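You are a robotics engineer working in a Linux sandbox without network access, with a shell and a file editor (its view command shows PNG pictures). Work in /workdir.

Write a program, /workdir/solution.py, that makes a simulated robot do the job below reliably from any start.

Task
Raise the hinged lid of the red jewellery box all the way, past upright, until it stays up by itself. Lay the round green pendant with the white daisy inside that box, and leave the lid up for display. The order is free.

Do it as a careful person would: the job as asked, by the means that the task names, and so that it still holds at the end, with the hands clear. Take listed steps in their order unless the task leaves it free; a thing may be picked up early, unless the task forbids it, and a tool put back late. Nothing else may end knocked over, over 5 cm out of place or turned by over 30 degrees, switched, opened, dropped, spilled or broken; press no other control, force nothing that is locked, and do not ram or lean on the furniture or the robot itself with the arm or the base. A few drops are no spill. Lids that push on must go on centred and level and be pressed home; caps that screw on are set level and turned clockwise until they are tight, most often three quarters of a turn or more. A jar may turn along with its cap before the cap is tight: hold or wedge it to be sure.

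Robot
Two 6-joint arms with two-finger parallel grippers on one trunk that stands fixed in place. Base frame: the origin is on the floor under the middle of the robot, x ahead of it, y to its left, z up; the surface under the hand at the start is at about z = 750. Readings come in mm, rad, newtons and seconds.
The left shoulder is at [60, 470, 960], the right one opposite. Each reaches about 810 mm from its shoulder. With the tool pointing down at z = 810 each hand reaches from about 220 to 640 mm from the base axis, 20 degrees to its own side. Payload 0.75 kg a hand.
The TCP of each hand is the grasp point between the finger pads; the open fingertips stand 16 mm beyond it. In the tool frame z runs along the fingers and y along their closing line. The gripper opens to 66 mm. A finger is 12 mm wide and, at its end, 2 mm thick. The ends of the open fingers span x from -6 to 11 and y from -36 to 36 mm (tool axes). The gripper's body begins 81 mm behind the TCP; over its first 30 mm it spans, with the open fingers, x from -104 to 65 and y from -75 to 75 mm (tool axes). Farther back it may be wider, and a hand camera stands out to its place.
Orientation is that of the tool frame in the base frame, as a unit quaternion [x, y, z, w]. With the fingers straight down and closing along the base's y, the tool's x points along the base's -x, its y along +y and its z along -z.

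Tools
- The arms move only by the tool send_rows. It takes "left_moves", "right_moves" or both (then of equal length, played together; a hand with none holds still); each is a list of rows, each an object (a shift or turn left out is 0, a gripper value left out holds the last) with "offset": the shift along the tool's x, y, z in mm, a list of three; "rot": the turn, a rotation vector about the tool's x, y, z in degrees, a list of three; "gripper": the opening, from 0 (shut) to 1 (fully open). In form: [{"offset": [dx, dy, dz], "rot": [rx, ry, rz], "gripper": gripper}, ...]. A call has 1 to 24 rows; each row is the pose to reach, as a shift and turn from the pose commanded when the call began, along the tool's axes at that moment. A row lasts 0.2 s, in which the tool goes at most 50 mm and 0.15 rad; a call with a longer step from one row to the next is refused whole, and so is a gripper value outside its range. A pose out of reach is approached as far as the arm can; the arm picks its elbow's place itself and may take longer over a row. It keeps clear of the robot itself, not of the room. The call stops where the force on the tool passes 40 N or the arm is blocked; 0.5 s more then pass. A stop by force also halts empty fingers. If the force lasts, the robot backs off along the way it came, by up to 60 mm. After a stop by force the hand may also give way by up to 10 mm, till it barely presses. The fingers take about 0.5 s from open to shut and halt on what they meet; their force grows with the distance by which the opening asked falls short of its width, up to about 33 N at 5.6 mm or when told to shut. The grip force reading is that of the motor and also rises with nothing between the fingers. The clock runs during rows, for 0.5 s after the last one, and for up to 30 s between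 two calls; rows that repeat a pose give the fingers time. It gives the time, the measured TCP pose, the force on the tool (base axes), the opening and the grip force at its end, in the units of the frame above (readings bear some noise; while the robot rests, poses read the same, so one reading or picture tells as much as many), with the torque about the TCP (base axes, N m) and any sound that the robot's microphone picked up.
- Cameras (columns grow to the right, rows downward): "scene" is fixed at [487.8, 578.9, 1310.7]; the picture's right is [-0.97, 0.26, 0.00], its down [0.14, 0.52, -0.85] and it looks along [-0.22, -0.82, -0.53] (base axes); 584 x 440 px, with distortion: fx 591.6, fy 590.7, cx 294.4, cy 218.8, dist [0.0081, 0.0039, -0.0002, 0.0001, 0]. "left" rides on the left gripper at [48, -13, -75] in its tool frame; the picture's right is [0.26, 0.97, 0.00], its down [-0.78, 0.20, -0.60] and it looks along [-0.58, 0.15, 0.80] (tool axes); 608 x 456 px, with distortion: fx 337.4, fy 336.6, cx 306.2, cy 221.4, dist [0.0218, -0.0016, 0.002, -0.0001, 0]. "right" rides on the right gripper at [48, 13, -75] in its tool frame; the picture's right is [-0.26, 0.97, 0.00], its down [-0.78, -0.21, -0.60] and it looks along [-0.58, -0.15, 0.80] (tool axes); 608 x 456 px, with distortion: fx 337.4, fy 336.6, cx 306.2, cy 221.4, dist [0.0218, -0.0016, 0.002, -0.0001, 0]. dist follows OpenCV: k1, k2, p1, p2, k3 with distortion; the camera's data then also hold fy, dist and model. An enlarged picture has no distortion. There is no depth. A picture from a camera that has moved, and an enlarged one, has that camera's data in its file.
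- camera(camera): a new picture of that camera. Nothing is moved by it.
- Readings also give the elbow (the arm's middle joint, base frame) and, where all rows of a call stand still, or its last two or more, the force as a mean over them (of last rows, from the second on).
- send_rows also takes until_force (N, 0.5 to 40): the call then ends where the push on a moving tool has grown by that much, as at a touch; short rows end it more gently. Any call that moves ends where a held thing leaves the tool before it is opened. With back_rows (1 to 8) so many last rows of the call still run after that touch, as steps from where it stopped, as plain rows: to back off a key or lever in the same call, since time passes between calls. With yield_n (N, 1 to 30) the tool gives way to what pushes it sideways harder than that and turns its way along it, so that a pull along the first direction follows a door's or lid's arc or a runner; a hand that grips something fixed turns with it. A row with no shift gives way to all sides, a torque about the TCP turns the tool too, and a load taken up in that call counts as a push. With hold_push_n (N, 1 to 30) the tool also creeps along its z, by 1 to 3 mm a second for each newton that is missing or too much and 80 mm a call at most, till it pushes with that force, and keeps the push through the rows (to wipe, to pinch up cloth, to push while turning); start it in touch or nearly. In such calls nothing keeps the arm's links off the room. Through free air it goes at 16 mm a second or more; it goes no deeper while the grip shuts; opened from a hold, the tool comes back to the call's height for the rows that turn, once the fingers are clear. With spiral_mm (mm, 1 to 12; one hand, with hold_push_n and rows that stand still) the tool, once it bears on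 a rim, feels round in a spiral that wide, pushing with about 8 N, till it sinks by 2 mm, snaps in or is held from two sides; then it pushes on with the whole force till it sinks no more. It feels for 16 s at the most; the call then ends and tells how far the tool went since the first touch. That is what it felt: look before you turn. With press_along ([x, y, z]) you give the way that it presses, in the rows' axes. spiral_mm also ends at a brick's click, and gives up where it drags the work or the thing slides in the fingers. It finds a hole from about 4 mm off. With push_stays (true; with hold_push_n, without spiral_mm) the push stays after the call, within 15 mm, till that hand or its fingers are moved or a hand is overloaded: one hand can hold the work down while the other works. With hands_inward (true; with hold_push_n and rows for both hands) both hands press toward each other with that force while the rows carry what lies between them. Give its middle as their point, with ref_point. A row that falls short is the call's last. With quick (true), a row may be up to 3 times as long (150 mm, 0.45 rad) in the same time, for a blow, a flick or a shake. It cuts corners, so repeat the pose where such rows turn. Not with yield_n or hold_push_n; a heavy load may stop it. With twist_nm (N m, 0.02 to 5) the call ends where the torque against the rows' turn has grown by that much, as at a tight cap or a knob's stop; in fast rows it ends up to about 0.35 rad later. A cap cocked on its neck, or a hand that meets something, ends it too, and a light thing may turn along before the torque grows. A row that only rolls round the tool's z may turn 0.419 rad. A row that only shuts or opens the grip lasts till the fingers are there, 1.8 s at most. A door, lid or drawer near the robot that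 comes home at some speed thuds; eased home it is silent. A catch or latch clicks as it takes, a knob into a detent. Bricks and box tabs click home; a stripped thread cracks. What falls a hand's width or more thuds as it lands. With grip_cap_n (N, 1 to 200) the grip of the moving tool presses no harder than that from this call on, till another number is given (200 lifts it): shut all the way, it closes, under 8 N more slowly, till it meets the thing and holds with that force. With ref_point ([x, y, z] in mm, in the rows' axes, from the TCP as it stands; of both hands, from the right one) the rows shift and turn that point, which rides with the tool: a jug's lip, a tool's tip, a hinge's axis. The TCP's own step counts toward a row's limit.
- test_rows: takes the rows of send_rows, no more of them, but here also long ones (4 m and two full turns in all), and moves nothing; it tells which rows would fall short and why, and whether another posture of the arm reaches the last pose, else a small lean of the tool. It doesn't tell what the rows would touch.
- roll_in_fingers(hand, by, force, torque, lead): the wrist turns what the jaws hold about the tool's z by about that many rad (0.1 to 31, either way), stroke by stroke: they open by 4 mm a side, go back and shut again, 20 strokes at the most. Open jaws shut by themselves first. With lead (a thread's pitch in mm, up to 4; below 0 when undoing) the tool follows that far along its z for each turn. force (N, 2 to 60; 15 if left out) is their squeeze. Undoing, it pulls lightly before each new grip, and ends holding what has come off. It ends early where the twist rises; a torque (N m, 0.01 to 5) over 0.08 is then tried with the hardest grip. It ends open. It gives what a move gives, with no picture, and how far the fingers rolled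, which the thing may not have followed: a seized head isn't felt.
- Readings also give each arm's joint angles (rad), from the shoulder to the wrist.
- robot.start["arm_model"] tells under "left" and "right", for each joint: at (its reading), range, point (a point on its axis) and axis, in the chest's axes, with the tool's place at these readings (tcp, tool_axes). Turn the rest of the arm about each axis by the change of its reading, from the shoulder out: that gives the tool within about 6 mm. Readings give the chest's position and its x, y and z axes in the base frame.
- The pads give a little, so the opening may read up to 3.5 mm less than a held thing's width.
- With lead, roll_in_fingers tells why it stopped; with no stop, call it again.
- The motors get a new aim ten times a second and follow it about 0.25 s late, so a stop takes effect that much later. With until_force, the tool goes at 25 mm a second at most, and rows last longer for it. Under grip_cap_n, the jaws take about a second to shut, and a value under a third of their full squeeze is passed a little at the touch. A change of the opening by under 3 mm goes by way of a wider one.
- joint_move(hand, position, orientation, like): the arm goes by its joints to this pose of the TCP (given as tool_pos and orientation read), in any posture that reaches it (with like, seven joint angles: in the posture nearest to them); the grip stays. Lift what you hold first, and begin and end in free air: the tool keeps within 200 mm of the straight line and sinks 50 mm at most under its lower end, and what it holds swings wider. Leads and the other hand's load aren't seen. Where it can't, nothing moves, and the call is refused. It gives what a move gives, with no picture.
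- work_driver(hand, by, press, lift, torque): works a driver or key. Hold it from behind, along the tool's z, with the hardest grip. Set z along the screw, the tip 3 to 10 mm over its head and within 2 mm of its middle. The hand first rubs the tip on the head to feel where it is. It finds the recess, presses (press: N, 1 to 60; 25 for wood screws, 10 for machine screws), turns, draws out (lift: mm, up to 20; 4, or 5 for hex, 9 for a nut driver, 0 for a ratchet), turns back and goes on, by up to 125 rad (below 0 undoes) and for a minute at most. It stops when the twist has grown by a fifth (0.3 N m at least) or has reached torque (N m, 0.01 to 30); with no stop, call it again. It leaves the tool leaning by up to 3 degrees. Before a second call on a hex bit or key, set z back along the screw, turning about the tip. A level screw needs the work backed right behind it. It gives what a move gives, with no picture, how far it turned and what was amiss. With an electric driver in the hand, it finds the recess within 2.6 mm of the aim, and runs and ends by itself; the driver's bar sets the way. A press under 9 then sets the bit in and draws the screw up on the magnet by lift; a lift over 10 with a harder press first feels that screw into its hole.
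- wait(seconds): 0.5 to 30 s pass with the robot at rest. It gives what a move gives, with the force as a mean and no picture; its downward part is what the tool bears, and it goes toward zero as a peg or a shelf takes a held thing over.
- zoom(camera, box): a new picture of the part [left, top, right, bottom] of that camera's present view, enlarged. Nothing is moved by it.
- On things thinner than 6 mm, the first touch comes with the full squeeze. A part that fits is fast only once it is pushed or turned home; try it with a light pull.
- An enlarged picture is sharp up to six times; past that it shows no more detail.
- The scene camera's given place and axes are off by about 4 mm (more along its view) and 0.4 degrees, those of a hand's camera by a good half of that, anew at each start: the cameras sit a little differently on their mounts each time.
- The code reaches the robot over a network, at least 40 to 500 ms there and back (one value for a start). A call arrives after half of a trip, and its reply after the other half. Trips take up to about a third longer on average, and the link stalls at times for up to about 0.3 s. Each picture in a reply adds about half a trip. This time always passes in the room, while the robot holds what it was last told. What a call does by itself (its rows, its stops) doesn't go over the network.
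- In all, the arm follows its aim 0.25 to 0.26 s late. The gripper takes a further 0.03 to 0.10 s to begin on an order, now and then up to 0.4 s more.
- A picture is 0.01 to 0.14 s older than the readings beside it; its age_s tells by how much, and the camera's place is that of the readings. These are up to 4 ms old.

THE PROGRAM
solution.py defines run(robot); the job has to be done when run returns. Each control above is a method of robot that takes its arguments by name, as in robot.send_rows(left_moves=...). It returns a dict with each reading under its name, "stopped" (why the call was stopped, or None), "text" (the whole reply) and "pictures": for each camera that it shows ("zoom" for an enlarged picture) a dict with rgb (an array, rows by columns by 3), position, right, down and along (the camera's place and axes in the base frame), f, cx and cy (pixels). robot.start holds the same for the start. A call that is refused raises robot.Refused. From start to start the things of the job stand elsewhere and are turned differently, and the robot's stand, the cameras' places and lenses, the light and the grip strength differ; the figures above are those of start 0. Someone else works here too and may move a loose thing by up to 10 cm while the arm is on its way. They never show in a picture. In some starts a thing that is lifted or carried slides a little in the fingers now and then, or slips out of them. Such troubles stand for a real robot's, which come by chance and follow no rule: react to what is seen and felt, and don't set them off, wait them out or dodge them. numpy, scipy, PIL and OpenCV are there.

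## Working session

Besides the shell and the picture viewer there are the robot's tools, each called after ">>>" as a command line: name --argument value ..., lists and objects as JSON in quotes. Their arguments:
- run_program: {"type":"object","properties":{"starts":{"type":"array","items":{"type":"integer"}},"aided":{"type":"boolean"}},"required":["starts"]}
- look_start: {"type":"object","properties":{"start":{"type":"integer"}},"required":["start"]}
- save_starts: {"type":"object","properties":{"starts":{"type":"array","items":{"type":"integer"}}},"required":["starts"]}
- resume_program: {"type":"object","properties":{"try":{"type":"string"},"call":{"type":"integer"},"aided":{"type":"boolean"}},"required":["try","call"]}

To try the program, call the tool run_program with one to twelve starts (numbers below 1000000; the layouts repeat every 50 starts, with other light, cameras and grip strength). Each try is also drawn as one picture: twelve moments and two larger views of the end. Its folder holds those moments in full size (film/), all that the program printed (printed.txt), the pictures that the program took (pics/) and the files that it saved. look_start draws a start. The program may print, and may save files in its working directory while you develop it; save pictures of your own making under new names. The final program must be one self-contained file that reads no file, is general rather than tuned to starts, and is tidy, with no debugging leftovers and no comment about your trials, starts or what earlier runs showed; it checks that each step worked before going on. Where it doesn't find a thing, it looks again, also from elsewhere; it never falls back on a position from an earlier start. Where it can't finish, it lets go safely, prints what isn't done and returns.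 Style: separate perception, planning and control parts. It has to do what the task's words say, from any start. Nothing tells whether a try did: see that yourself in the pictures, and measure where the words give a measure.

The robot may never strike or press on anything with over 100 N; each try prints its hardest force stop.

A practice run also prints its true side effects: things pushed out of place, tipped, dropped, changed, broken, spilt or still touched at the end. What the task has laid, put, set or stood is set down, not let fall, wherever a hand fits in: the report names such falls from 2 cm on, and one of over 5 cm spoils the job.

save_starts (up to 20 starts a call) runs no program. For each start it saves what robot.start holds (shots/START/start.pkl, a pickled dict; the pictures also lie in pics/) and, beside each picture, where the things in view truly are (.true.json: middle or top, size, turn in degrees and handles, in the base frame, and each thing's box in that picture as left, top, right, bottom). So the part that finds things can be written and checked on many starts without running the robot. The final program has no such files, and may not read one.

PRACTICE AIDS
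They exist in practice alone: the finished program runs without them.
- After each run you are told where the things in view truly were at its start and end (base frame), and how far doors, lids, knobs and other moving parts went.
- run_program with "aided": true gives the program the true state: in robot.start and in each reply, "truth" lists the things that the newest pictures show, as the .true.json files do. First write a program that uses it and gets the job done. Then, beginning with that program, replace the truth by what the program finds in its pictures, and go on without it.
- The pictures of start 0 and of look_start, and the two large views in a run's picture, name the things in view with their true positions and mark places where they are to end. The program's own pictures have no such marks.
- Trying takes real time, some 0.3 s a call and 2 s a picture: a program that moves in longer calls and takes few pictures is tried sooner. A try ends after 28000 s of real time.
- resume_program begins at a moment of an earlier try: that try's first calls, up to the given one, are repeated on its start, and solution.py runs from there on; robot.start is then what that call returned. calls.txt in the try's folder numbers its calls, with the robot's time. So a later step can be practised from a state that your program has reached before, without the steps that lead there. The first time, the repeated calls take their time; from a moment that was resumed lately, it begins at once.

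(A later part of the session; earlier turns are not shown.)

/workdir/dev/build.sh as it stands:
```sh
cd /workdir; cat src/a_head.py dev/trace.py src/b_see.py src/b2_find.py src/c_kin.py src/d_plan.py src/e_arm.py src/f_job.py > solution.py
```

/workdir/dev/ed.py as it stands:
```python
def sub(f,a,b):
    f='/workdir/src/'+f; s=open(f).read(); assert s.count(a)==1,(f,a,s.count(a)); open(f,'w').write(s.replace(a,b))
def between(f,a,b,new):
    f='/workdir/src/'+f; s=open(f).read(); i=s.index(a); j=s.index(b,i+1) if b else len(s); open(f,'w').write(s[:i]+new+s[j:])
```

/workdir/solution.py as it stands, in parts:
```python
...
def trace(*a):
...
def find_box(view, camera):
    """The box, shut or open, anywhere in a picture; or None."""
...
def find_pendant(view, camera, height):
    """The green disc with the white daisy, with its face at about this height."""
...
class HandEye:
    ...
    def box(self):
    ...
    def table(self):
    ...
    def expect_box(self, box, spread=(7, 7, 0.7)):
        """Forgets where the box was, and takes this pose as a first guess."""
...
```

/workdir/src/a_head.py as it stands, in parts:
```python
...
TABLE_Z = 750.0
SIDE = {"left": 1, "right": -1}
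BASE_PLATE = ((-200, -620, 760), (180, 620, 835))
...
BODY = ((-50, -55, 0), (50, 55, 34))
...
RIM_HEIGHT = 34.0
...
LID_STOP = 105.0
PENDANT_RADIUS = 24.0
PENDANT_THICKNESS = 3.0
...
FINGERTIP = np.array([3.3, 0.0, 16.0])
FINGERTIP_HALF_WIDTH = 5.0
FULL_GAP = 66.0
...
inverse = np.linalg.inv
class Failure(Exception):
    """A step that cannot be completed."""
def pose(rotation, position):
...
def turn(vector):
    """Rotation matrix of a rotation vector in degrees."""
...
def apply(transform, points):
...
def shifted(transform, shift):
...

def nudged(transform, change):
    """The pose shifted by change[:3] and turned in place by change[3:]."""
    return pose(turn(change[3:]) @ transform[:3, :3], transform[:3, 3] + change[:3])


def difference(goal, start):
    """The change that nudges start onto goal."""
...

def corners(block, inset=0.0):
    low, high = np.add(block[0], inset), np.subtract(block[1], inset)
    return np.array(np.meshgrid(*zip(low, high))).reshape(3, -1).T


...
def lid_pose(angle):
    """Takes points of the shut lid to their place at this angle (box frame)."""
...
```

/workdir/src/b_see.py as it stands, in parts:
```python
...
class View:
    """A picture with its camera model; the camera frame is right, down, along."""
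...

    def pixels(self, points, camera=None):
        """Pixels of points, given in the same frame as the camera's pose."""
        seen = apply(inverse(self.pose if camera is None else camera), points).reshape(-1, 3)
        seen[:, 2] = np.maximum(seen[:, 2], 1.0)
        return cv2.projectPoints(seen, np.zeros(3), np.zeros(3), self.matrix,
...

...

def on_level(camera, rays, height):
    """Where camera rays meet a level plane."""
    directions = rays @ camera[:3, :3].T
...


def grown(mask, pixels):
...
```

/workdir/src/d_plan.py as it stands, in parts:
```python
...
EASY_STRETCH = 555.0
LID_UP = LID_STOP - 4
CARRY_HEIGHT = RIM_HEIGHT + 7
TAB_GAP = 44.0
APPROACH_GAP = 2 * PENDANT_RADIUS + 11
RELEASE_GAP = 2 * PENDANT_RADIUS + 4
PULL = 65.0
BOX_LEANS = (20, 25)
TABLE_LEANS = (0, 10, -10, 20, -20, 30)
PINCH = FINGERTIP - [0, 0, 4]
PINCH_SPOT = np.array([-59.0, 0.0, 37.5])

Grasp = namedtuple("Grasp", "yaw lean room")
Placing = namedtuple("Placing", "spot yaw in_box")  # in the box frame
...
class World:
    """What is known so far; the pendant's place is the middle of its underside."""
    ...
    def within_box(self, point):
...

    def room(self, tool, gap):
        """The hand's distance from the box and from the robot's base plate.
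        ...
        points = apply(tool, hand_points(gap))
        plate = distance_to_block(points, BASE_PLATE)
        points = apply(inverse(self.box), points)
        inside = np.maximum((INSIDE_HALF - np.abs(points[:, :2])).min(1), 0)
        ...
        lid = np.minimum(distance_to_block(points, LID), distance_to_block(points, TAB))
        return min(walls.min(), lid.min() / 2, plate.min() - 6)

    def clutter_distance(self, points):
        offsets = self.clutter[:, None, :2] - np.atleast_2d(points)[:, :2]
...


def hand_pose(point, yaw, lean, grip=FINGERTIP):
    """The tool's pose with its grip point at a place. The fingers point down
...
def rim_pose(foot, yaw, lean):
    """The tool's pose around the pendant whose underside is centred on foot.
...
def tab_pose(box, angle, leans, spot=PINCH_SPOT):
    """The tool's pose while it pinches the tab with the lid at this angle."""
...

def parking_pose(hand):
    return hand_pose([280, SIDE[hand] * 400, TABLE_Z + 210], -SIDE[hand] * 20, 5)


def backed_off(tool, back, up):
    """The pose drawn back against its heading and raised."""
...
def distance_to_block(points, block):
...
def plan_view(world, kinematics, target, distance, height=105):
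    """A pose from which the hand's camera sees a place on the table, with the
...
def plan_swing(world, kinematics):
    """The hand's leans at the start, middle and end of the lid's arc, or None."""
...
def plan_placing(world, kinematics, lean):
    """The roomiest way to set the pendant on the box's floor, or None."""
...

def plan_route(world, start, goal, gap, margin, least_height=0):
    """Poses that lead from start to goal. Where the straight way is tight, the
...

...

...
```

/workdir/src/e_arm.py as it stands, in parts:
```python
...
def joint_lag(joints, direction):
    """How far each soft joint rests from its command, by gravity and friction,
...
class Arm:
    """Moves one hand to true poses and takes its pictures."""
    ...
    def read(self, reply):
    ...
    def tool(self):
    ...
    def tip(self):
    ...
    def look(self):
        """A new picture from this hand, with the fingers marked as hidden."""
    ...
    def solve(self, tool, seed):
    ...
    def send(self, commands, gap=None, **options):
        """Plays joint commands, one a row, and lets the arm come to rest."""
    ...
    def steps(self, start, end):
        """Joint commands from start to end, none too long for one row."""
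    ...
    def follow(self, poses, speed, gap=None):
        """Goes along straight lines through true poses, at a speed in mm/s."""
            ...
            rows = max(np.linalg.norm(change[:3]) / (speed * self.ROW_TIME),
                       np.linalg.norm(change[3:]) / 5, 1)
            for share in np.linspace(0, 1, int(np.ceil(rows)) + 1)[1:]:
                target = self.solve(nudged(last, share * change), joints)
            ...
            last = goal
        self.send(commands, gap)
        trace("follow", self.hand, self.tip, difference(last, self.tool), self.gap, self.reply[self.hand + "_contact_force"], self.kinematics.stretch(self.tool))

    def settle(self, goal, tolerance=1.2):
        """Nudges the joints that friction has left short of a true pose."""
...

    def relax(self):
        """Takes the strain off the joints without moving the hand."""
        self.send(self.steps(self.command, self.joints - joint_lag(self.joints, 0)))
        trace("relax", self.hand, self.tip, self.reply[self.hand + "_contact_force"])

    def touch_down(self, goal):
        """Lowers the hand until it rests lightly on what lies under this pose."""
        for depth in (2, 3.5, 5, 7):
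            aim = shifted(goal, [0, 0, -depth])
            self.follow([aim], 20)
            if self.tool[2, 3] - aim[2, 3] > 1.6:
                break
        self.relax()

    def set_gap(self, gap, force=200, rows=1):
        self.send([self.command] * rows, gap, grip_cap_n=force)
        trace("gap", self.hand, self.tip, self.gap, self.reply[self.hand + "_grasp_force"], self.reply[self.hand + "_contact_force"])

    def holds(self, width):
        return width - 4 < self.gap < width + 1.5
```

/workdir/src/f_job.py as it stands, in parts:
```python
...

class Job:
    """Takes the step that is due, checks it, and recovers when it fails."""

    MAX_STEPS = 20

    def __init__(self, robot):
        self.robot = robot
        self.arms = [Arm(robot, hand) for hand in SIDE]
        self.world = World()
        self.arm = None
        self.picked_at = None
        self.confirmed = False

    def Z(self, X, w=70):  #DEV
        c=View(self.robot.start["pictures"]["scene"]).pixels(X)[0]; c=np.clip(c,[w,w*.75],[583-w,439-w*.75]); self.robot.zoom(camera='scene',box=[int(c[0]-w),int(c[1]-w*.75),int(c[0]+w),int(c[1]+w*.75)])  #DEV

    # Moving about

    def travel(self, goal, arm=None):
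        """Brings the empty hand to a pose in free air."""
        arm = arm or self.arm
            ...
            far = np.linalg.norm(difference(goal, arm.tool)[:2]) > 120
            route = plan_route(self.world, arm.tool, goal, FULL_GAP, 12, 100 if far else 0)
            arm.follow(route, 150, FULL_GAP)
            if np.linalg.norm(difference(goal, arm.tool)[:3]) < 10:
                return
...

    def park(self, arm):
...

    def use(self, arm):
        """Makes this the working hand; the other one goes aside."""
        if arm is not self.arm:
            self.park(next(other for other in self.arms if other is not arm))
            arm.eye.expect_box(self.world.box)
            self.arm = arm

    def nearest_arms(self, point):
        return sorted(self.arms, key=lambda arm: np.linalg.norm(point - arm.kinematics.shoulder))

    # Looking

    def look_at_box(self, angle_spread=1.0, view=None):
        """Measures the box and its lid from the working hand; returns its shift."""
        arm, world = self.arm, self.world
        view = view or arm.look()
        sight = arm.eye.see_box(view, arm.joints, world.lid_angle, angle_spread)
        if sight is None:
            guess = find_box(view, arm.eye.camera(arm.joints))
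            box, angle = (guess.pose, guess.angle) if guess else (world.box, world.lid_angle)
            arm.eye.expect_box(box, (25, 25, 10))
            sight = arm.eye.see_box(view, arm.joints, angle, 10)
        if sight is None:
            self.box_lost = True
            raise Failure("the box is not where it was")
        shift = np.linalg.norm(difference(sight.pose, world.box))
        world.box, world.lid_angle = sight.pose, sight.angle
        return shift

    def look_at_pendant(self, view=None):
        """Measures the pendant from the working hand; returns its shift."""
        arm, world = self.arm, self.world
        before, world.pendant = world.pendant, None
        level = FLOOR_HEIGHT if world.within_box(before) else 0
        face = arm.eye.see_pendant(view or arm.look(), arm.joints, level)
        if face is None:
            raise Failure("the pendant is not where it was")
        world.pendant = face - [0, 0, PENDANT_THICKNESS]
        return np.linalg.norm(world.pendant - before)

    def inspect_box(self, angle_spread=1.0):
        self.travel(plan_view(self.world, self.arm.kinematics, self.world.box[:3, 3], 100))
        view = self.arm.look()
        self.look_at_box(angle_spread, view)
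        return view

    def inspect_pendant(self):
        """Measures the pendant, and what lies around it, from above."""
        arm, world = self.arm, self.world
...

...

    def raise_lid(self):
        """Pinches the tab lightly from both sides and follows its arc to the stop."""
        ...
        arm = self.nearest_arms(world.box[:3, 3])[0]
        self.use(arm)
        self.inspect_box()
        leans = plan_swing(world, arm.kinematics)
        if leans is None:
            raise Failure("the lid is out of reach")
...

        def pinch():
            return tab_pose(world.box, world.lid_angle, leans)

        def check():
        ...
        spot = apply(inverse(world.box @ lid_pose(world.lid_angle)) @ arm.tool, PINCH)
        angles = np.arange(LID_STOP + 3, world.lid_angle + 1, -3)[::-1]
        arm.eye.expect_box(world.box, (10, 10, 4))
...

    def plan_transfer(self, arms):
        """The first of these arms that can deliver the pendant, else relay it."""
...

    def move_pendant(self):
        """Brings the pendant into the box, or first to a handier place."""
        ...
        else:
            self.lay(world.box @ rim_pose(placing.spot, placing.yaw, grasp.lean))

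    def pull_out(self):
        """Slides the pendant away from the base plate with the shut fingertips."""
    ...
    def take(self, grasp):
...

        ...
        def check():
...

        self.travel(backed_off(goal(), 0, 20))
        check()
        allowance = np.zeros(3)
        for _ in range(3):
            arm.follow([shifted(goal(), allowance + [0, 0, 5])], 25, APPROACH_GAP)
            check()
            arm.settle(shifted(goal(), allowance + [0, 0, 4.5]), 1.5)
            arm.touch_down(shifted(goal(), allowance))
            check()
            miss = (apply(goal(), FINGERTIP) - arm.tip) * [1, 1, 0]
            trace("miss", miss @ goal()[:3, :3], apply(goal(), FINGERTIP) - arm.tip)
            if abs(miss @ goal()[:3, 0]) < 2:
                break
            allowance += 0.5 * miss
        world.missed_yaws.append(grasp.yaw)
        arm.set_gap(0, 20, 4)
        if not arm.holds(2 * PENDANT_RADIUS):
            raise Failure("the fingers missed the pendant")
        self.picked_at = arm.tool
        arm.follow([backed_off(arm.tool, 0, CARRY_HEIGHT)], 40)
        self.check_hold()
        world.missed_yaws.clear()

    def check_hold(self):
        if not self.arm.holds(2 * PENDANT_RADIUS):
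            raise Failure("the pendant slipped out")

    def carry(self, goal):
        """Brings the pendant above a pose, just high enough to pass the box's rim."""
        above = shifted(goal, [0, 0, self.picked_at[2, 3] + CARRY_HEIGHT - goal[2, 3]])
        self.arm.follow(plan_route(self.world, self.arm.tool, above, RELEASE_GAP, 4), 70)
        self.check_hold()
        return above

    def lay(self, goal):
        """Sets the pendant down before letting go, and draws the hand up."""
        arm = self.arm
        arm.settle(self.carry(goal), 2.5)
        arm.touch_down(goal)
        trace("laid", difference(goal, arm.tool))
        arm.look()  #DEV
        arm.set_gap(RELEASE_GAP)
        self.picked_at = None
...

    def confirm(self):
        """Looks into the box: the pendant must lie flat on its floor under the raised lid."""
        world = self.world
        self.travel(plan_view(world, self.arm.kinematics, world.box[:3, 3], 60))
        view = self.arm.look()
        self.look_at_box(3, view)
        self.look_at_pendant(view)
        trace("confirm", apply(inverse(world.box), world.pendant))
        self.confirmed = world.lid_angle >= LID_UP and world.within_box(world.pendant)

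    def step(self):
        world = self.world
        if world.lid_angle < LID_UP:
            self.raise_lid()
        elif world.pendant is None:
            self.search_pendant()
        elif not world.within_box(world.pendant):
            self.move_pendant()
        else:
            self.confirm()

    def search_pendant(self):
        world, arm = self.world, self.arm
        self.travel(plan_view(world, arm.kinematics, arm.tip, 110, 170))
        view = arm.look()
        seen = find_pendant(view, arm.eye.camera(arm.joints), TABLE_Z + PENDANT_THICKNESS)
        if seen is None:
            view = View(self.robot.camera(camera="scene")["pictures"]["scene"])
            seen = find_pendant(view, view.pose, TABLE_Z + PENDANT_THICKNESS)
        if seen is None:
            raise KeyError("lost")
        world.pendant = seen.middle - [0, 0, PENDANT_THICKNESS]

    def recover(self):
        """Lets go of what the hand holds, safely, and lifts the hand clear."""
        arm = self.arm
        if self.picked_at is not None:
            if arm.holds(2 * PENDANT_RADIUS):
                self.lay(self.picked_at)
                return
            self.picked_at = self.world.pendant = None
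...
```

```bash
cd /workdir && python3 - <<'E'
exec(open('dev/ed.py').read())
between('b_see.py','    def pixels(','def on_level','''    def pixels(self, points, camera):
        """Pixels of points, given in the same frame as the camera's pose. Far
        outside the picture, where the lens model fails, it is not applied."""
        seen = apply(inverse(camera), points).reshape(-1, 3)
        seen[:, 2] = np.maximum(seen[:, 2], 1.0)
        beyond = np.maximum(np.linalg.norm(seen[:, :2], axis=1) / (1.5 * seen[:, 2]), 1.0)
        seen[:, 2] *= beyond
        pixels = cv2.projectPoints(seen, np.zeros(3), np.zeros(3), self.matrix, self.distortion)[0]
        return self.matrix[:2, 2] + (pixels[:, 0] - self.matrix[:2, 2]) * beyond[:, None]

    def region(self, points, camera, grow=0):
        """Mask of the pixels that the hull of these points covers."""
        mask = np.zeros(self.hidden.shape, np.uint8)
        if apply(inverse(camera), points)[:, 2].mean() > 0:
            hull = cv2.convexHull(np.rint(self.pixels(points, camera)).astype(np.int32))
            cv2.fillConvexPoly(mask, hull, 1)
        return grown(mask, grow)


''')
between('e_arm.py','    def relax(','    def set_gap','''    def relax(self):
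        """Takes most of the strain off the shoulder and elbow, without moving the hand."""
        slack = self.joints - joint_lag(self.joints, 0)
        self.send(self.steps(self.command, self.command + (slack - self.command) * [0, 0.7, 0.7, 0, 0, 0]))
        trace("relax", self.hand, self.tip, self.reply[self.hand + "_contact_force"])

    def touch_down(self, goal):
        """Lowers the hand to a pose, and on in small steps until it sinks no more."""
        self.follow([shifted(goal, [0, 0, -0.5])], 20)
        for _ in range(4):
            height = self.tip[2]
            lower = self.solve(shifted(self.tool, [0, 0, -1.7]), self.joints)
            self.send([self.command + lower - self.joints])
            trace("probe", self.hand, self.tip, difference(goal, self.tool), self.reply[self.hand + "_contact_force"])
            if self.tip[2] > height - 0.8 and self.tool[2, 3] < goal[2, 3] + 1.5:
                break
        self.relax()

''')
sub('d_plan.py','APPROACH_GAP = 2 * PENDANT_RADIUS + 11','APPROACH_GAP = 2 * PENDANT_RADIUS + 14')
sub('d_plan.py','''LID_UP = LID_STOP - 4
CARRY_HEIGHT = RIM_HEIGHT + 7
''','''OVER_TABLE = 16.0
OVER_RIM = RIM_HEIGHT + 7
''')
sub('d_plan.py','PINCH_SPOT = np.array([-59.0, 0.0, 37.5])\n','PINCH_SPOT = np.array([-59.0, 0.0, 37.5])\nPUSH_SPOT = np.array([-34.0, 0.0, 30.0])\n')
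sub('d_plan.py','''        plate = distance_to_block(points, BASE_PLATE)
''','''        plate = distance_to_block(points, BASE_PLATE).min() - 6
        if self.box is None:
            return plate
''')
sub('d_plan.py','plate.min() - 6)','plate)')
sub('d_plan.py','def parking_pose','''def push_pose(box, angle, lean):
    """The tool's pose with its fingertips on the inside of the lid at this angle."""
    return box @ hand_pose(apply(lid_pose(angle), PUSH_SPOT), 0, lean)


def parking_pose''')
sub('a_head.py','FINGERTIP_HALF_WIDTH = 5.0','FINGERTIP_HALF_WIDTH = 6.0')

between('f_job.py','class Job','    # Moving about','''class Job:
    """Takes the step that is due, checks it, and recovers when it fails."""

    MAX_STEPS = 30

    def __init__(self, robot):
        self.robot = robot
        self.arms = [Arm(robot, hand) for hand in SIDE]
        self.world = World()
        self.arm = None
        self.box_measured_by = None
        self.box_lost = True
        self.lid_pushes = 0
        self.picked_at = None
        self.confirmed = False

    def Z(self, X, w=70):  #DEV
        v=View(self.robot.start["pictures"]["scene"]); c=v.pixels(X,v.pose)[0]; c=np.clip(c,[w,w*.75],[583-w,439-w*.75]); self.robot.zoom(camera='scene',box=[int(c[0]-w),int(c[1]-w*.75),int(c[0]+w),int(c[1]+w*.75)])  #DEV

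''')
between('f_job.py','    def use(','    def nearest_arms','''    def use(self, arm):
        """Makes this the working hand; the other one goes aside."""
        if arm is not self.arm:
            self.park(next(other for other in self.arms if other is not arm))
            self.arm = arm

''')
sub('f_job.py','''    # Looking

''','''    # Looking

    def scene_view(self):
        view = View(self.robot.camera(camera="scene")["pictures"]["scene"])
        return view, view.pose

    def hand_view(self, arm, place):
        self.use(arm)
        self.travel(plan_view(self.world, arm.kinematics, place, 90, 170))
        return arm.look(), arm.eye.camera(arm.joints)

    def views(self):
        """Pictures of the table from one place after another, with their cameras' poses."""
        here = self.arm and self.arm.tip
        if self.arm:
            yield self.hand_view(self.arm, here)
        yield self.scene_view()
        for arm in sorted(self.arms, key=lambda arm: arm is self.arm):
            places = [np.array([x, y * SIDE[arm.hand], TABLE_Z]) for x, y in SEARCH_PLACES]
            for place in places if self.box_lost else [self.world.box[:3, 3]] + places:
                yield self.hand_view(arm, place)
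        self.park(self.arm)
        yield self.scene_view()

    def search(self, wanted):
        """Looks for the box or the pendant, and notes the other if that is lost too."""
        world = self.world
        for view, camera in self.views():
            if self.box_lost and (sight := find_box(view, camera)):
                world.box, world.lid_angle = sight.pose, sight.angle
                self.box_lost, self.box_measured_by = False, None
            if world.pendant is None and (seen := find_pendant(view, camera, TABLE_Z + PENDANT_THICKNESS)):
                world.pendant = seen.middle - [0, 0, PENDANT_THICKNESS]
            if not self.box_lost and (wanted == "box" or world.pendant is not None):
                return
        raise Failure(f"the {wanted} is nowhere to be seen")

''')
between('f_job.py','    def inspect_box','    def inspect_pendant','''    def inspect_box(self, angle_spread=1.0, distance=100):
        """Measures the box from above, which also gauges the working hand."""
        arm, world = self.arm, self.world
        if self.box_measured_by is not arm:
            arm.eye.expect_box(world.box)
        self.travel(plan_view(world, arm.kinematics, world.box[:3, 3], distance))
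        view = arm.look()
        self.look_at_box(angle_spread, view)
        self.box_measured_by = arm
        return view

''')
between('f_job.py','    def raise_lid','        def pinch','''    def reach_for_lid(self):
        """Picks the hand for the lid; returns its leans along the lid's arc."""
        self.use(self.nearest_arms(self.world.box[:3, 3])[0])
        if self.box_measured_by is not self.arm:
            self.inspect_box(1 if self.world.lid_angle < 5 else 6)
        leans = plan_swing(self.world, self.arm.kinematics)
        if leans is None:
            raise Failure("the lid is out of reach")
        trace("leans", leans, self.world.lid_angle)
        return leans

    def raise_lid(self):
        """Pinches the tab lightly from both sides and follows its arc to the stop."""
        leans = self.reach_for_lid()
        arm, world = self.arm, self.world

''')
between('f_job.py','        angles = np.arange(LID_STOP + 3','    def plan_transfer','''        angles = np.arange(LID_STOP + 2, world.lid_angle, -3)[::-1]
        world.lid_angle, self.box_measured_by = LID_STOP - 10, None
        arm.follow([tab_pose(world.box, angle, leans, spot) for angle in angles], 50)
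        arm.set_gap(TAB_GAP)
        arm.follow([backed_off(arm.tool, -2, 16), backed_off(arm.tool, 35, 28)], 30)
        self.inspect_box(6)

    def push_lid(self):
        """Eases a lid that already stands up back against its stop."""
        lean = max(self.reach_for_lid()[-1], 35)
        arm, world = self.arm, self.world
        self.travel(backed_off(push_pose(world.box, world.lid_angle, lean), 30, 0))
        if self.look_at_box() > 8:
            raise Failure("the box has moved")
        home = push_pose(world.box, LID_STOP + 2, lean)
        arm.follow([home], 20)
        arm.follow([backed_off(home, 35, 0)], 20)
        self.lid_pushes += 1
        self.inspect_box(4)

    def lid_is_up(self):
        """Whether the lid is at its stop. One that was pushed may read a little lower."""
        return self.world.lid_angle > LID_STOP - 2 - 2.5 * min(self.lid_pushes, 2)

''')
sub('f_job.py','''        if arm is not self.arm:
            self.use(arm)
            self.inspect_box()
        self.inspect_pendant()''','''        self.use(arm)
        if self.box_measured_by is not arm:
            self.inspect_box()
        self.inspect_pendant()''')
between('f_job.py','        allowance = np.zeros(3)','    def confirm','''        allowance = np.zeros(3)
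        for _ in range(3):
            arm.follow([shifted(goal(), allowance + [0, 0, 5.5])], 25, APPROACH_GAP)
            check()
            arm.settle(shifted(goal(), allowance + [0, 0, 5]), 2)
            arm.touch_down(shifted(goal(), allowance))
            check()
            miss = apply(goal(), FINGERTIP) - arm.tip
            trace("miss", miss @ turn([0, 0, grasp.yaw]))
            if (np.abs(miss @ turn([0, 0, grasp.yaw])) < [2.5, 4.5, 2]).all():
                break
            allowance += miss * [0.5, 0.5, 0]
            arm.follow([shifted(arm.tool, [0, 0, 12])], 25)
        else:
            raise Failure("the fingers did not come down around the pendant")
        arm.set_gap(0, 20, 4)
        if not arm.holds(2 * PENDANT_RADIUS):
            raise Failure("the fingers missed the pendant")
        self.picked_at = arm.tool
        world.missed_yaws.clear()

    def carry(self, goal, *heights):
        """Brings the pendant above a pose, at the first of these heights, and
        raises it there to the last."""
        arm = self.arm

        def lifted(tool, height):
            return shifted(tool, [0, 0, self.picked_at[2, 3] + height - tool[2, 3]])

        for height in heights:
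            route = plan_carry(self.world, lifted(arm.tool, height), lifted(goal, height))
            if route:
                break
        else:
            route = plan_route(self.world, arm.tool, lifted(goal, height), RELEASE_GAP, 4, 60)
        arm.follow(route + [lifted(goal, heights[-1])], 70)
        if not arm.holds(2 * PENDANT_RADIUS):
            raise Failure("the pendant slipped out")

    def lay(self, goal):
        """Sets the pendant down before letting go, and draws the hand up."""
        arm = self.arm
        arm.settle(shifted(goal, [0, 0, arm.tool[2, 3] - goal[2, 3]]), 3)
        arm.touch_down(goal)
        trace("laid", difference(goal, arm.tool))
        arm.look()  #DEV
        if arm.tool[2, 3] > goal[2, 3] + 12:
            raise Failure("something is in the way of setting the pendant down")
        arm.set_gap(RELEASE_GAP)
        self.picked_at = None
        self.world.pendant = arm.tip
        arm.follow([backed_off(arm.tool, 8, 45)], 30)

    def lay_in_box(self, placing, lean):
        """Checks the box once more from close by, and lays the pendant on its floor."""
        world = self.world

        def goal():
            return world.box @ rim_pose(placing.spot, placing.yaw, lean)

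        for _ in range(3):
            self.carry(backed_off(goal(), 110, 0), OVER_RIM)
            if self.look_at_box() < 10:
                self.carry(goal(), OVER_RIM)
                self.lay(goal())
                return
            placing = plan_placing(world, self.arm.kinematics, lean)
            if placing is None:
                break
        raise Failure("the box has moved")

''')
# simpler carry: the planner picks the lowest level that is free
between('f_job.py','    def carry(','    def lay(','''    def carry(self, goal, height):
        """Brings the pendant above a pose, to this height over the table."""
        arm = self.arm
        above = at_height(goal, self.picked_at[2, 3] + height)
        levels = self.picked_at[2, 3] + np.array([OVER_TABLE, OVER_RIM, 100, 140])
        arm.follow(plan_route(arm.tool, above, levels, self.world.room_for_load, 5), 70)
        if not arm.holds(2 * PENDANT_RADIUS):
            raise Failure("the pendant slipped out")

''')
sub('f_job.py','''        self.travel(backed_off(goal(), 0, 20))
        check()
''','''        self.travel(backed_off(goal(), 0, 20))
        check()
        world.missed_yaws.append(grasp.yaw)
''')
sub('f_job.py','''        else:
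            self.lay(world.box @ rim_pose(placing.spot, placing.yaw, grasp.lean))
''','''        else:
            goal = world.box @ rim_pose(placing.spot, placing.yaw, grasp.lean)
            self.carry(goal, OVER_TABLE)
            self.lay(goal)
''')
sub('f_job.py','''            route = plan_route(self.world, arm.tool, goal, FULL_GAP, 12, 100 if far else 0)
            arm.follow(route, 150, FULL_GAP)
''','''            levels = TABLE_Z + np.array([100 if far else 0, 100, 140, 190])
            arm.follow(plan_route(arm.tool, goal, levels, self.world.room, 12), 150, FULL_GAP)
''')
sub('d_plan.py','def room(self, tool, gap):','def room(self, tool, gap=FULL_GAP):')
sub('d_plan.py','    def clutter_distance','''    def room_for_load(self, tool):
        """The same for a hand with the pendant, which is to pass clutter only high up."""
        ring = apply(tool, FINGERTIP) + circle(PENDANT_RADIUS + 3)
        walls = distance_to_block(apply(inverse(self.box), ring), BODY).min()
        clutter = self.clutter_distance(ring) - 5 if ring[0, 2] < TABLE_Z + RIM_HEIGHT else np.inf
        return min(self.room(tool, RELEASE_GAP), walls, clutter)

    def clutter_distance''')
sub('a_head.py','def corners(','''def circle(radius):
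    angles = np.radians(np.arange(0, 360, 15))
    return radius * np.column_stack([np.cos(angles), np.sin(angles), 0 * angles])


def corners(''')
sub('a_head.py','def nudged(','''def at_height(transform, z):
    return shifted(transform, [0, 0, z - transform[2, 3]])


def nudged(''')
between('d_plan.py','def plan_route',None,'''def plan_route(start, goal, levels, room, margin):
    """Poses that lead from start to goal above the lowest of these levels that
    leaves room. Where the straight way is tight, the hand turns after or
    before it shifts."""
    needed = min(margin, room(start) - 1, room(goal) - 1)

    def free(first, second):
        change = difference(second, first)
        return all(room(nudged(first, share * change)) >= needed for share in np.linspace(0, 1, 25))

    for level in levels:
        first, last = (at_height(tool, max(level, tool[2, 3])) for tool in (start, goal))
        for middle in (last, pose(first[:3, :3], last[:3, 3]), pose(last[:3, :3], first[:3, 3])):
            if free(first, middle) and free(middle, last):
                return [first, middle, last, goal]
    return [first, last, goal]


''')
sub('d_plan.py','BOX_LEANS =','SEARCH_PLACES = ((240, 0), (260, 200), (460, 250), (500, 50))  # x, and y to the hand\'s own side\nBOX_LEANS =')
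sub('e_arm.py','''                       np.linalg.norm(change[3:]) / 5, 1)
''','''                       np.linalg.norm(change[3:]) / 5) - 1e-3
''')
sub('e_arm.py','''        self.send(commands, gap)
''','''        self.send(commands or [self.command], gap)
''')
between('f_job.py','    def confirm',None,'''    def confirm(self):
        """Looks into the box: the pendant must lie flat on its floor, and the lid be up."""
        world = self.world
        self.look_at_pendant(self.inspect_box(3, 60))
        trace("confirm", apply(inverse(world.box), world.pendant), world.lid_angle)
        self.confirmed = self.lid_is_up() and world.within_box(world.pendant)

    def step(self):
        world = self.world
        if self.box_lost:
            self.search("box")
        elif world.lid_angle < 88:
            self.raise_lid()
        elif not self.lid_is_up():
            self.push_lid()
        elif world.pendant is None:
            self.search("pendant")
        elif not world.within_box(world.pendant):
            self.move_pendant()
        else:
            self.confirm()

    def recover(self):
        """Lets go of what the hand holds, safely, and lifts the hand clear."""
        arm = self.arm
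        if self.picked_at is not None and arm.holds(2 * PENDANT_RADIUS):
            self.carry(self.picked_at, OVER_TABLE)
            self.lay(self.picked_at)
        elif self.picked_at is not None:
            self.picked_at = self.world.pendant = None
            arm.look(); self.Z(arm.tip, 80)  #DEV
        elif 5 < arm.gap < RELEASE_GAP - 1:
            arm.set_gap(arm.gap + 6)
        if arm.tip[2] < TABLE_Z + 160:
            arm.follow([backed_off(arm.tool, 0, max(20, TABLE_Z + 60 - arm.tip[2]))], 50)

    def work(self):
        problems, failed = [], False
        for _ in range(self.MAX_STEPS):
            try:
                if failed and self.arm:
                    self.recover()
                failed = False
                self.step()
            except (Failure, self.robot.Refused) as problem:
                print(problem)
                trace("FAIL", problem)
                problems.append(str(problem))
                failed = True
            if self.confirmed or (failed and problems[-3:] == problems[-1:] * 3):
                break
        if failed and self.arm:
            self.recover()
        self.park(self.arm)
        print("done" if self.confirmed else "NOT DONE")


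def run(robot):
    Job(robot).work()
''')
E
cat > dev/drop.py <<'E'

def run(robot):
    import random
    rnd=random.Random(str(robot.start['left_tool_pos']))
    job=Job(robot); carry=job.carry; n=[0]
    def bad(goal,height):
        w=job.world; arm=job.arm
        if n[0]<DROPS and w.within_box(apply(goal,FINGERTIP)):
            n[0]+=1
            x=-46+rnd.uniform(*RANGE)
            for back in np.arange(110,0,-0.5):
                g=backed_off(goal,back,0)
                if apply(inverse(w.box)@g,FINGERTIP+[2.4,0,0])[0]>x: break
            carry(g,height); arm.set_gap(54); print('dropped at',round(x+46,1))
            raise Failure('dev drop %d'%n[0])
        carry(goal,height)
    job.carry=bad; job.work(); job.Z(job.world.box[:3,3]+[-30,0,20],70)
E
sh dev/build.sh; (echo "DROPS=3;RANGE=(-22,22)"; cat dev/drop.py) >> solution.py; python3 -m pyflakes solution.py 2>&1 | head; python3 -c "import ast;ast.parse(open('solution.py').read())"
```

```text
python3.13: No module named pyflakes
```

>>> run_program --starts '[2,4,7,9,11,30]' --aided true

```text
start 2: the program ran to its end; ended at 101 s after 62 calls; force stops 0; side effects: none; picture: runs/014_start2/film.png
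truly, at the start (base frame, mm): red jewellery box lid middle [389.0, 70.0, 788.0], turned to -0.0 degrees (shut 0.0, open 105.0); daisy pendant middle [323.0, -216.0, 751.0], turned -77.0 degrees; red jewellery box inside top [390.0, 70.0, 755.0], turned -90.0 degrees; red jewellery box middle [390.0, 70.0, 767.0], turned -90.0 degrees; fine paint brush middle [486.0, -170.0, 753.0], turned 117.0 degrees; flat paint brush middle [405.0, 285.0, 754.0], turned -98.0 degrees; half-painted pendant middle [450.0, -51.0, 751.0], turned -90.0 degrees; green paint jar lid middle [502.0, -147.0, 755.0], turned -90.0 degrees; green paint jar middle [518.0, -120.0, 768.0], turned -98.0 degrees; resin brush middle [438.0, 285.0, 753.0], turned -94.0 degrees; blue paint jar lid middle [525.0, -325.0, 785.0], turned -80.0 degrees; mixing dish middle [540.0, 250.0, 763.0], turned -60.0 degrees; blue paint jar middle [525.0, -325.0, 768.0], turned -80.0 degrees; wooden liner brush middle [415.0, -395.0, 753.0], turned 103.0 degrees; red and white earring middle [597.0, -224.0, 751.0], turned 122.0 degrees; yellow paint jar lid middle [655.0, 78.0, 785.0], turned -68.0 degrees
truly, at the end (base frame, mm): red jewellery box lid middle [464.0, 68.0, 833.0], turned to 105.0 degrees (shut 0.0, open 105.0); daisy pendant middle [369.0, 44.0, 771.0], turned -101.0 degrees; red jewellery box inside top [396.0, 67.0, 755.0], turned -90.0 degrees; wooden liner brush middle [415.0, -395.0, 753.0], turned 103.0 degrees; flat paint brush middle [405.0, 285.0, 754.0], turned -98.0 degrees; yellow pendant middle [480.0, 510.0, 805.0], turned -90.0 degrees; banding wheel middle [480.0, 510.0, 798.0], turned to -0.0 degrees (shut 0.0, open 360.0); resin brush middle [438.0, 285.0, 753.0], turned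 -94.0 degrees; sponge middle [430.0, -550.0, 766.0]; pencil middle [380.0, 570.0, 754.0], turned -86.0 degrees; cotton bud middle [485.0, -410.0, 752.0], turned 70.0 degrees; banding wheel base middle [480.0, 510.0, 768.0], turned -90.0 degrees; blue paint jar lid middle [525.0, -325.0, 785.0], turned -80.0 degrees; cotton bud middle [508.0, -435.0, 752.0], turned 81.0 degrees; blue paint jar middle [525.0, -325.0, 768.0], turned -80.0 degrees; necklace middle [522.0, -512.0, 752.0], turned -90.0 degrees
truly, parts that move: red jewellery box lid turns from 0 (shut) to 105 (open) degrees: -0 at the start, -0 to 105 on the way, 105 at the end; banding wheel turns from 0 (shut) to 360 (open) degrees: -0 at the start, -0 to -0 on the way, -0 at the end
dropped at 17.0
dev drop 1
the pendant is not where it was
the pendant is not where it was
the pendant is not where it was
NOT DONE

start 4: the program ran to its end; ended at 287 s after 142 calls; force stops 0; side effects: daisy pendant was let fall 3 cm into its place; picture: runs/014_start4/film.png
truly, at the start (base frame, mm): red jewellery box lid middle [389.0, 70.0, 788.0], turned to -0.0 degrees (shut 0.0, open 105.0); daisy pendant middle [350.0, -75.0, 751.0], turned -89.0 degrees; red jewellery box inside top [390.0, 70.0, 755.0], turned -90.0 degrees; flat paint brush middle [405.0, 285.0, 754.0], turned -98.0 degrees; resin brush middle [438.0, 285.0, 753.0], turned -94.0 degrees; red jewellery box middle [390.0, 70.0, 767.0], turned -90.0 degrees; half-painted pendant middle [450.0, -51.0, 751.0], turned -90.0 degrees; mixing dish middle [540.0, 250.0, 763.0], turned -60.0 degrees; green paint jar middle [518.0, -120.0, 768.0], turned -98.0 degrees; fine paint brush middle [486.0, -170.0, 753.0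], turned 117.0 degrees; green paint jar lid middle [502.0, -147.0, 755.0], turned -90.0 degrees; orange paint jar lid middle [664.0, 153.0, 785.0], turned -124.0 degrees; yellow pendant middle [480.0, 510.0, 805.0], turned -90.0 degrees; yellow paint jar lid middle [655.0, 78.0, 785.0], turned -68.0 degrees; square pendant blank middle [600.0, 360.0, 752.0], turned -84.0 degrees; banding wheel middle [480.0, 510.0, 798.0], turned to -0.0 degrees (shut 0.0, open 360.0)
truly, at the end (base frame, mm): red jewellery box lid middle [466.0, 71.0, 833.0], turned to 104.9 degrees (shut 0.0, open 105.0); red jewellery box inside top [398.0, 71.0, 755.0], turned -90.0 degrees; wooden liner brush middle [415.0, -395.0, 753.0], turned 103.0 degrees; flat paint brush middle [405.0, 285.0, 754.0], turned -98.0 degrees; sponge middle [430.0, -550.0, 766.0]; resin brush middle [438.0, 285.0, 753.0], turned -94.0 degrees; cotton bud middle [485.0, -410.0, 752.0], turned 70.0 degrees; blue paint jar lid middle [525.0, -325.0, 785.0], turned -80.0 degrees; cotton bud middle [508.0, -435.0, 752.0], turned 81.0 degrees; blue paint jar middle [525.0, -325.0, 768.0], turned -80.0 degrees; necklace middle [522.0, -512.0, 752.0], turned -90.0 degrees; water glass middle [600.0, -415.0, 787.0], turned -90.0 degrees; mixing dish middle [540.0, 250.0, 763.0], turned -60.0 degrees; fine paint brush middle [486.0, -170.0, 753.0], turned 117.0 degrees; green paint jar lid middle [502.0, -147.0, 755.0], turned -90.0 degrees; red jewellery box middle [398.0, 71.0, 767.0], turned -90.0 degrees
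truly, parts that move: red jewellery box lid turns from 0 (shut) to 105 (open) degrees: -0 at the start, -0 to 104.9 on the way, 104.9 at the end; banding wheel turns from 0 (shut) to 360 (open) degrees: -0 at the start, -0 to -0 on the way, -0 at the end; hair dryer switch slides from 0 (shut) to 24 (open) mm: -0 at the start, -0 to -0 on the way, -0 at the end
the pendant is not where it was
dropped at -9.3
dev drop 1
the pendant is not where it was
the pendant is nowhere to be seen
the pendant is nowhere to be seen
the pendant is nowhere to be seen
NOT DONE

start 7: the program ran to its end; ended at 91 s after 60 calls; force stops 0; side effects: none; picture: runs/014_start7/film.png
truly, at the start (base frame, mm): red jewellery box lid middle [439.0, 20.0, 788.0], turned to -0.0 degrees (shut 0.0, open 105.0); daisy pendant middle [407.0, -170.0, 751.0], turned 77.0 degrees; red jewellery box inside top [440.0, 20.0, 755.0], turned -90.0 degrees; flat paint brush middle [455.0, 235.0, 754.0], turned -98.0 degrees; red jewellery box middle [440.0, 20.0, 767.0], turned -90.0 degrees; resin brush middle [488.0, 235.0, 753.0], turned -94.0 degrees; half-painted pendant middle [500.0, -101.0, 751.0], turned -90.0 degrees; fine paint brush middle [536.0, -220.0, 753.0], turned 117.0 degrees; green paint jar middle [568.0, -170.0, 768.0], turned -98.0 degrees; green paint jar lid middle [552.0, -197.0, 755.0], turned -90.0 degrees; mixing dish middle [590.0, 200.0, 763.0], turned -60.0 degrees; blue paint jar middle [575.0, -375.0, 768.0], turned -80.0 degrees; wooden liner brush middle [465.0, -445.0, 753.0], turned 103.0 degrees; yellow pendant middle [530.0, 460.0, 805.0], turned -90.0 degrees; banding wheel middle [530.0, 460.0, 798.0], turned to -0.0 degrees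 (shut 0.0, open 360.0); red and white earring middle [647.0, -274.0, 751.0], turned 122.0 degrees
truly, at the end (base frame, mm): red jewellery box lid middle [513.0, 17.0, 833.0], turned to 105.0 degrees (shut 0.0, open 105.0); daisy pendant middle [414.0, -6.0, 772.0], turned 83.0 degrees; red jewellery box inside top [445.0, 18.0, 755.0], turned -90.0 degrees; wooden liner brush middle [465.0, -445.0, 753.0], turned 103.0 degrees; flat paint brush middle [455.0, 235.0, 754.0], turned -98.0 degrees; cotton bud middle [535.0, -460.0, 752.0], turned 70.0 degrees; resin brush middle [488.0, 235.0, 753.0], turned -94.0 degrees; blue paint jar lid middle [575.0, -375.0, 785.0], turned -80.0 degrees; sponge middle [480.0, -600.0, 766.0]; blue paint jar middle [575.0, -375.0, 768.0], turned -80.0 degrees; cotton bud middle [558.0, -485.0, 752.0], turned 81.0 degrees; fine paint brush middle [536.0, -220.0, 753.0], turned 117.0 degrees; green paint jar lid middle [552.0, -197.0, 755.0], turned -90.0 degrees; water glass middle [650.0, -465.0, 787.0], turned -90.0 degrees; green paint jar middle [568.0, -170.0, 768.0], turned -98.0 degrees; mixing dish middle [590.0, 200.0, 763.0], turned -60.0 degrees
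truly, parts that move: red jewellery box lid turns from 0 (shut) to 105 (open) degrees: -0 at the start, -0 to 105 on the way, 105 at the end; banding wheel turns from 0 (shut) to 360 (open) degrees: -0 at the start, -0 to -0 on the way, -0 at the end
dropped at 17.9
dev drop 1
the pendant is not where it was
the pendant is not where it was
the pendant is not where it was
NOT DONE

start 9: the program ran to its end; ended at 163 s after 100 calls; force stops 0; side effects: none; picture: runs/014_start9/film.png
truly, at the start (base frame, mm): red jewellery box lid middle [439.0, 120.0, 788.0], turned to -0.0 degrees (shut 0.0, open 105.0); daisy pendant middle [295.0, -70.0, 751.0], turned -49.0 degrees; red jewellery box inside top [440.0, 120.0, 755.0], turned -90.0 degrees; flat paint brush middle [455.0, 335.0, 754.0], turned -98.0 degrees; resin brush middle [488.0, 335.0, 753.0], turned -94.0 degrees; red jewellery box middle [440.0, 120.0, 767.0], turned -90.0 degrees; mixing dish middle [590.0, 300.0, 763.0], turned -60.0 degrees; half-painted pendant middle [500.0, -1.0, 751.0], turned -90.0 degrees; yellow pendant middle [530.0, 560.0, 805.0], turned -90.0 degrees; banding wheel middle [530.0, 560.0, 798.0], turned to -0.0 degrees (shut 0.0, open 360.0); fine paint brush middle [536.0, -120.0, 753.0], turned 117.0 degrees; green paint jar middle [568.0, -70.0, 768.0], turned -98.0 degrees; green paint jar lid middle [552.0, -97.0, 755.0], turned -90.0 degrees; banding wheel base middle [530.0, 560.0, 768.0], turned -90.0 degrees; square pendant blank middle [650.0, 410.0, 752.0], turned -84.0 degrees; pencil middle [430.0, 620.0, 754.0], turned -86.0 degrees
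truly, at the end (base frame, mm): red jewellery box lid middle [520.0, 122.0, 833.0], turned to 105.0 degrees (shut 0.0, open 105.0); daisy pendant middle [396.0, 172.0, 773.0], turned -48.0 degrees; red jewellery box inside top [452.0, 121.0, 755.0], turned -90.0 degrees; flat paint brush middle [455.0, 335.0, 754.0], turned -98.0 degrees; wooden liner brush middle [465.0, -345.0, 753.0], turned 103.0 degrees; sponge middle [480.0, -500.0, 766.0]; resin brush middle [488.0, 335.0, 753.0], turned -94.0 degrees; cotton bud middle [535.0, -360.0, 752.0], turned 70.0 degrees; cotton bud middle [558.0, -385.0, 752.0], turned 81.0 degrees; necklace middle [572.0, -462.0, 752.0], turned -90.0 degrees; blue paint jar lid middle [575.0, -275.0, 785.0], turned -80.0 degrees; blue paint jar middle [575.0, -275.0, 768.0], turned -80.0 degrees; red jewellery box middle [452.0, 121.0, 767.0], turned -90.0 degrees; mixing dish middle [590.0, 300.0, 763.0], turned -60.0 degrees; water glass middle [650.0, -365.0, 787.0], turned -90.0 degrees; fine paint brush middle [536.0, -120.0, 753.0], turned 117.0 degrees
truly, parts that move: red jewellery box lid turns from 0 (shut) to 105 (open) degrees: -0 at the start, -0 to 105 on the way, 105 at the end; banding wheel turns from 0 (shut) to 360 (open) degrees: -0 at the start, -0 to -0 on the way, -0 at the end
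dropped at -17.4
dev drop 1
the pendant is not where it was
the pendant is not where it was
the pendant is not where it was
NOT DONE

start 11: the program ran to its end; ended at 230 s after 124 calls; force stops 0; side effects: none; picture: runs/014_start11/film.png
truly, at the start (base frame, mm): red jewellery box lid middle [389.0, 70.0, 788.0], turned to -0.0 degrees (shut 0.0, open 105.0); daisy pendant middle [388.0, -133.0, 751.0], turned 123.0 degrees; red jewellery box inside top [390.0, 70.0, 755.0], turned -90.0 degrees; half-painted pendant middle [450.0, -51.0, 751.0], turned -90.0 degrees; green paint jar middle [518.0, -120.0, 768.0], turned -98.0 degrees; fine paint brush middle [486.0, -170.0, 753.0], turned 117.0 degrees; flat paint brush middle [405.0, 285.0, 754.0], turned -98.0 degrees; red jewellery box middle [390.0, 70.0, 767.0], turned -90.0 degrees; green paint jar lid middle [502.0, -147.0, 755.0], turned -90.0 degrees; resin brush middle [438.0, 285.0, 753.0], turned -94.0 degrees; mixing dish middle [540.0, 250.0, 763.0], turned -60.0 degrees; red and white earring middle [597.0, -224.0, 751.0], turned 122.0 degrees; orange paint jar lid middle [664.0, 153.0, 785.0], turned -124.0 degrees; wooden liner brush middle [415.0, -395.0, 753.0], turned 103.0 degrees; yellow paint jar lid middle [655.0, 78.0, 785.0], turned -68.0 degrees; square pendant blank middle [600.0, 360.0, 752.0], turned -84.0 degrees
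truly, at the end (base frame, mm): red jewellery box lid middle [463.0, 66.0, 833.0], turned to 105.0 degrees (shut 0.0, open 105.0); daisy pendant middle [339.0, 14.0, 773.0], turned 95.0 degrees; wooden liner brush middle [415.0, -395.0, 753.0], turned 103.0 degrees; flat paint brush middle [405.0, 285.0, 754.0], turned -98.0 degrees; resin brush middle [438.0, 285.0, 753.0], turned -94.0 degrees; sponge middle [430.0, -550.0, 766.0]; pencil middle [380.0, 570.0, 754.0], turned -86.0 degrees; cotton bud middle [485.0, -410.0, 752.0], turned 70.0 degrees; blue paint jar lid middle [525.0, -325.0, 785.0], turned -80.0 degrees; cotton bud middle [508.0, -435.0, 752.0], turned 81.0 degrees; blue paint jar middle [525.0, -325.0, 768.0], turned -80.0 degrees; necklace middle [522.0, -512.0, 752.0], turned -90.0 degrees; mixing dish middle [540.0, 250.0, 763.0], turned -60.0 degrees; water glass middle [600.0, -415.0, 787.0], turned -90.0 degrees; fine paint brush middle [486.0, -170.0, 753.0], turned 117.0 degrees; square pendant blank middle [600.0, 360.0, 752.0], turned -84.0 degrees
truly, parts that move: red jewellery box lid turns from 0 (shut) to 105 (open) degrees: -0 at the start, -0 to 105 on the way, 105 at the end; banding wheel turns from 0 (shut) to 360 (open) degrees: -0 at the start, -0 to -0 on the way, -0 at the end
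dropped at -17.9
dev drop 1
the pendant is nowhere to be seen
the pendant is nowhere to be seen
the pendant is nowhere to be seen
NOT DONE

start 30: the program ran to its end; ended at 504 s after 267 calls; force stops 0; side effects: none; picture: runs/014_start30/film.png
truly, at the start (base frame, mm): red jewellery box lid middle [439.0, 70.0, 788.0], turned to -0.0 degrees (shut 0.0, open 105.0); daisy pendant middle [326.0, -44.0, 751.0], turned -92.0 degrees; red jewellery box inside top [440.0, 70.0, 755.0], turned -90.0 degrees; half-painted pendant middle [500.0, -51.0, 751.0], turned -90.0 degrees; red jewellery box middle [440.0, 70.0, 767.0], turned -90.0 degrees; green paint jar middle [568.0, -120.0, 768.0], turned -98.0 degrees; fine paint brush middle [536.0, -170.0, 753.0], turned 117.0 degrees; green paint jar lid middle [552.0, -147.0, 755.0], turned -90.0 degrees; flat paint brush middle [455.0, 285.0, 754.0], turned -98.0 degrees; resin brush middle [488.0, 285.0, 753.0], turned -94.0 degrees; mixing dish middle [590.0, 250.0, 763.0], turned -60.0 degrees; blue paint jar lid middle [575.0, -325.0, 785.0], turned -80.0 degrees; blue paint jar middle [575.0, -325.0, 768.0], turned -80.0 degrees; red and white earring middle [647.0, -224.0, 751.0], turned 122.0 degrees; wooden liner brush middle [465.0, -395.0, 753.0], turned 103.0 degrees; white paint jar lid middle [722.0, 5.0, 785.0], turned -98.0 degrees
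truly, at the end (base frame, mm): red jewellery box lid middle [516.0, 71.0, 833.0], turned to 104.9 degrees (shut 0.0, open 105.0); daisy pendant middle [398.0, 115.0, 785.0], turned -113.0 degrees; red jewellery box inside top [448.0, 71.0, 755.0], turned -90.0 degrees; wooden liner brush middle [465.0, -395.0, 753.0], turned 103.0 degrees; flat paint brush middle [455.0, 285.0, 754.0], turned -98.0 degrees; resin brush middle [488.0, 285.0, 753.0], turned -94.0 degrees; sponge middle [480.0, -550.0, 766.0]; cotton bud middle [535.0, -410.0, 752.0], turned 70.0 degrees; blue paint jar lid middle [575.0, -325.0, 785.0], turned -80.0 degrees; cotton bud middle [558.0, -435.0, 752.0], turned 81.0 degrees; blue paint jar middle [575.0, -325.0, 768.0], turned -80.0 degrees; necklace middle [572.0, -512.0, 752.0], turned -90.0 degrees; mixing dish middle [590.0, 250.0, 763.0], turned -60.0 degrees; fine paint brush middle [536.0, -170.0, 753.0], turned 117.0 degrees; water glass middle [650.0, -415.0, 787.0], turned -90.0 degrees; red jewellery box middle [448.0, 71.0, 767.0], turned -90.0 degrees
truly, parts that move: red jewellery box lid turns from 0 (shut) to 105 (open) degrees: -0 at the start, -0 to 105 on the way, 104.9 at the end
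the box is not where it was
the box is not where it was
stopped in row 11 (left hand): the held thing left the tool; the commanded pose is now the measured one
stopped in row 9 (left hand): the held thing left the tool; the commanded pose is now the measured one
the box is not where it was
the box is not where it was
stopped in row 6 (left hand): the held thing left the tool; the commanded pose is now the measured one
stopped in row 8 (left hand): the held thing left the tool; the commanded pose is now the measured one
stopped in row 9 (left hand): the held thing left the tool; the commanded pose is now the measured one
dropped at -5.0
dev drop 1
the pendant is not where it was
the pendant is not where it was
the pendant is not where it was
NOT DONE
```

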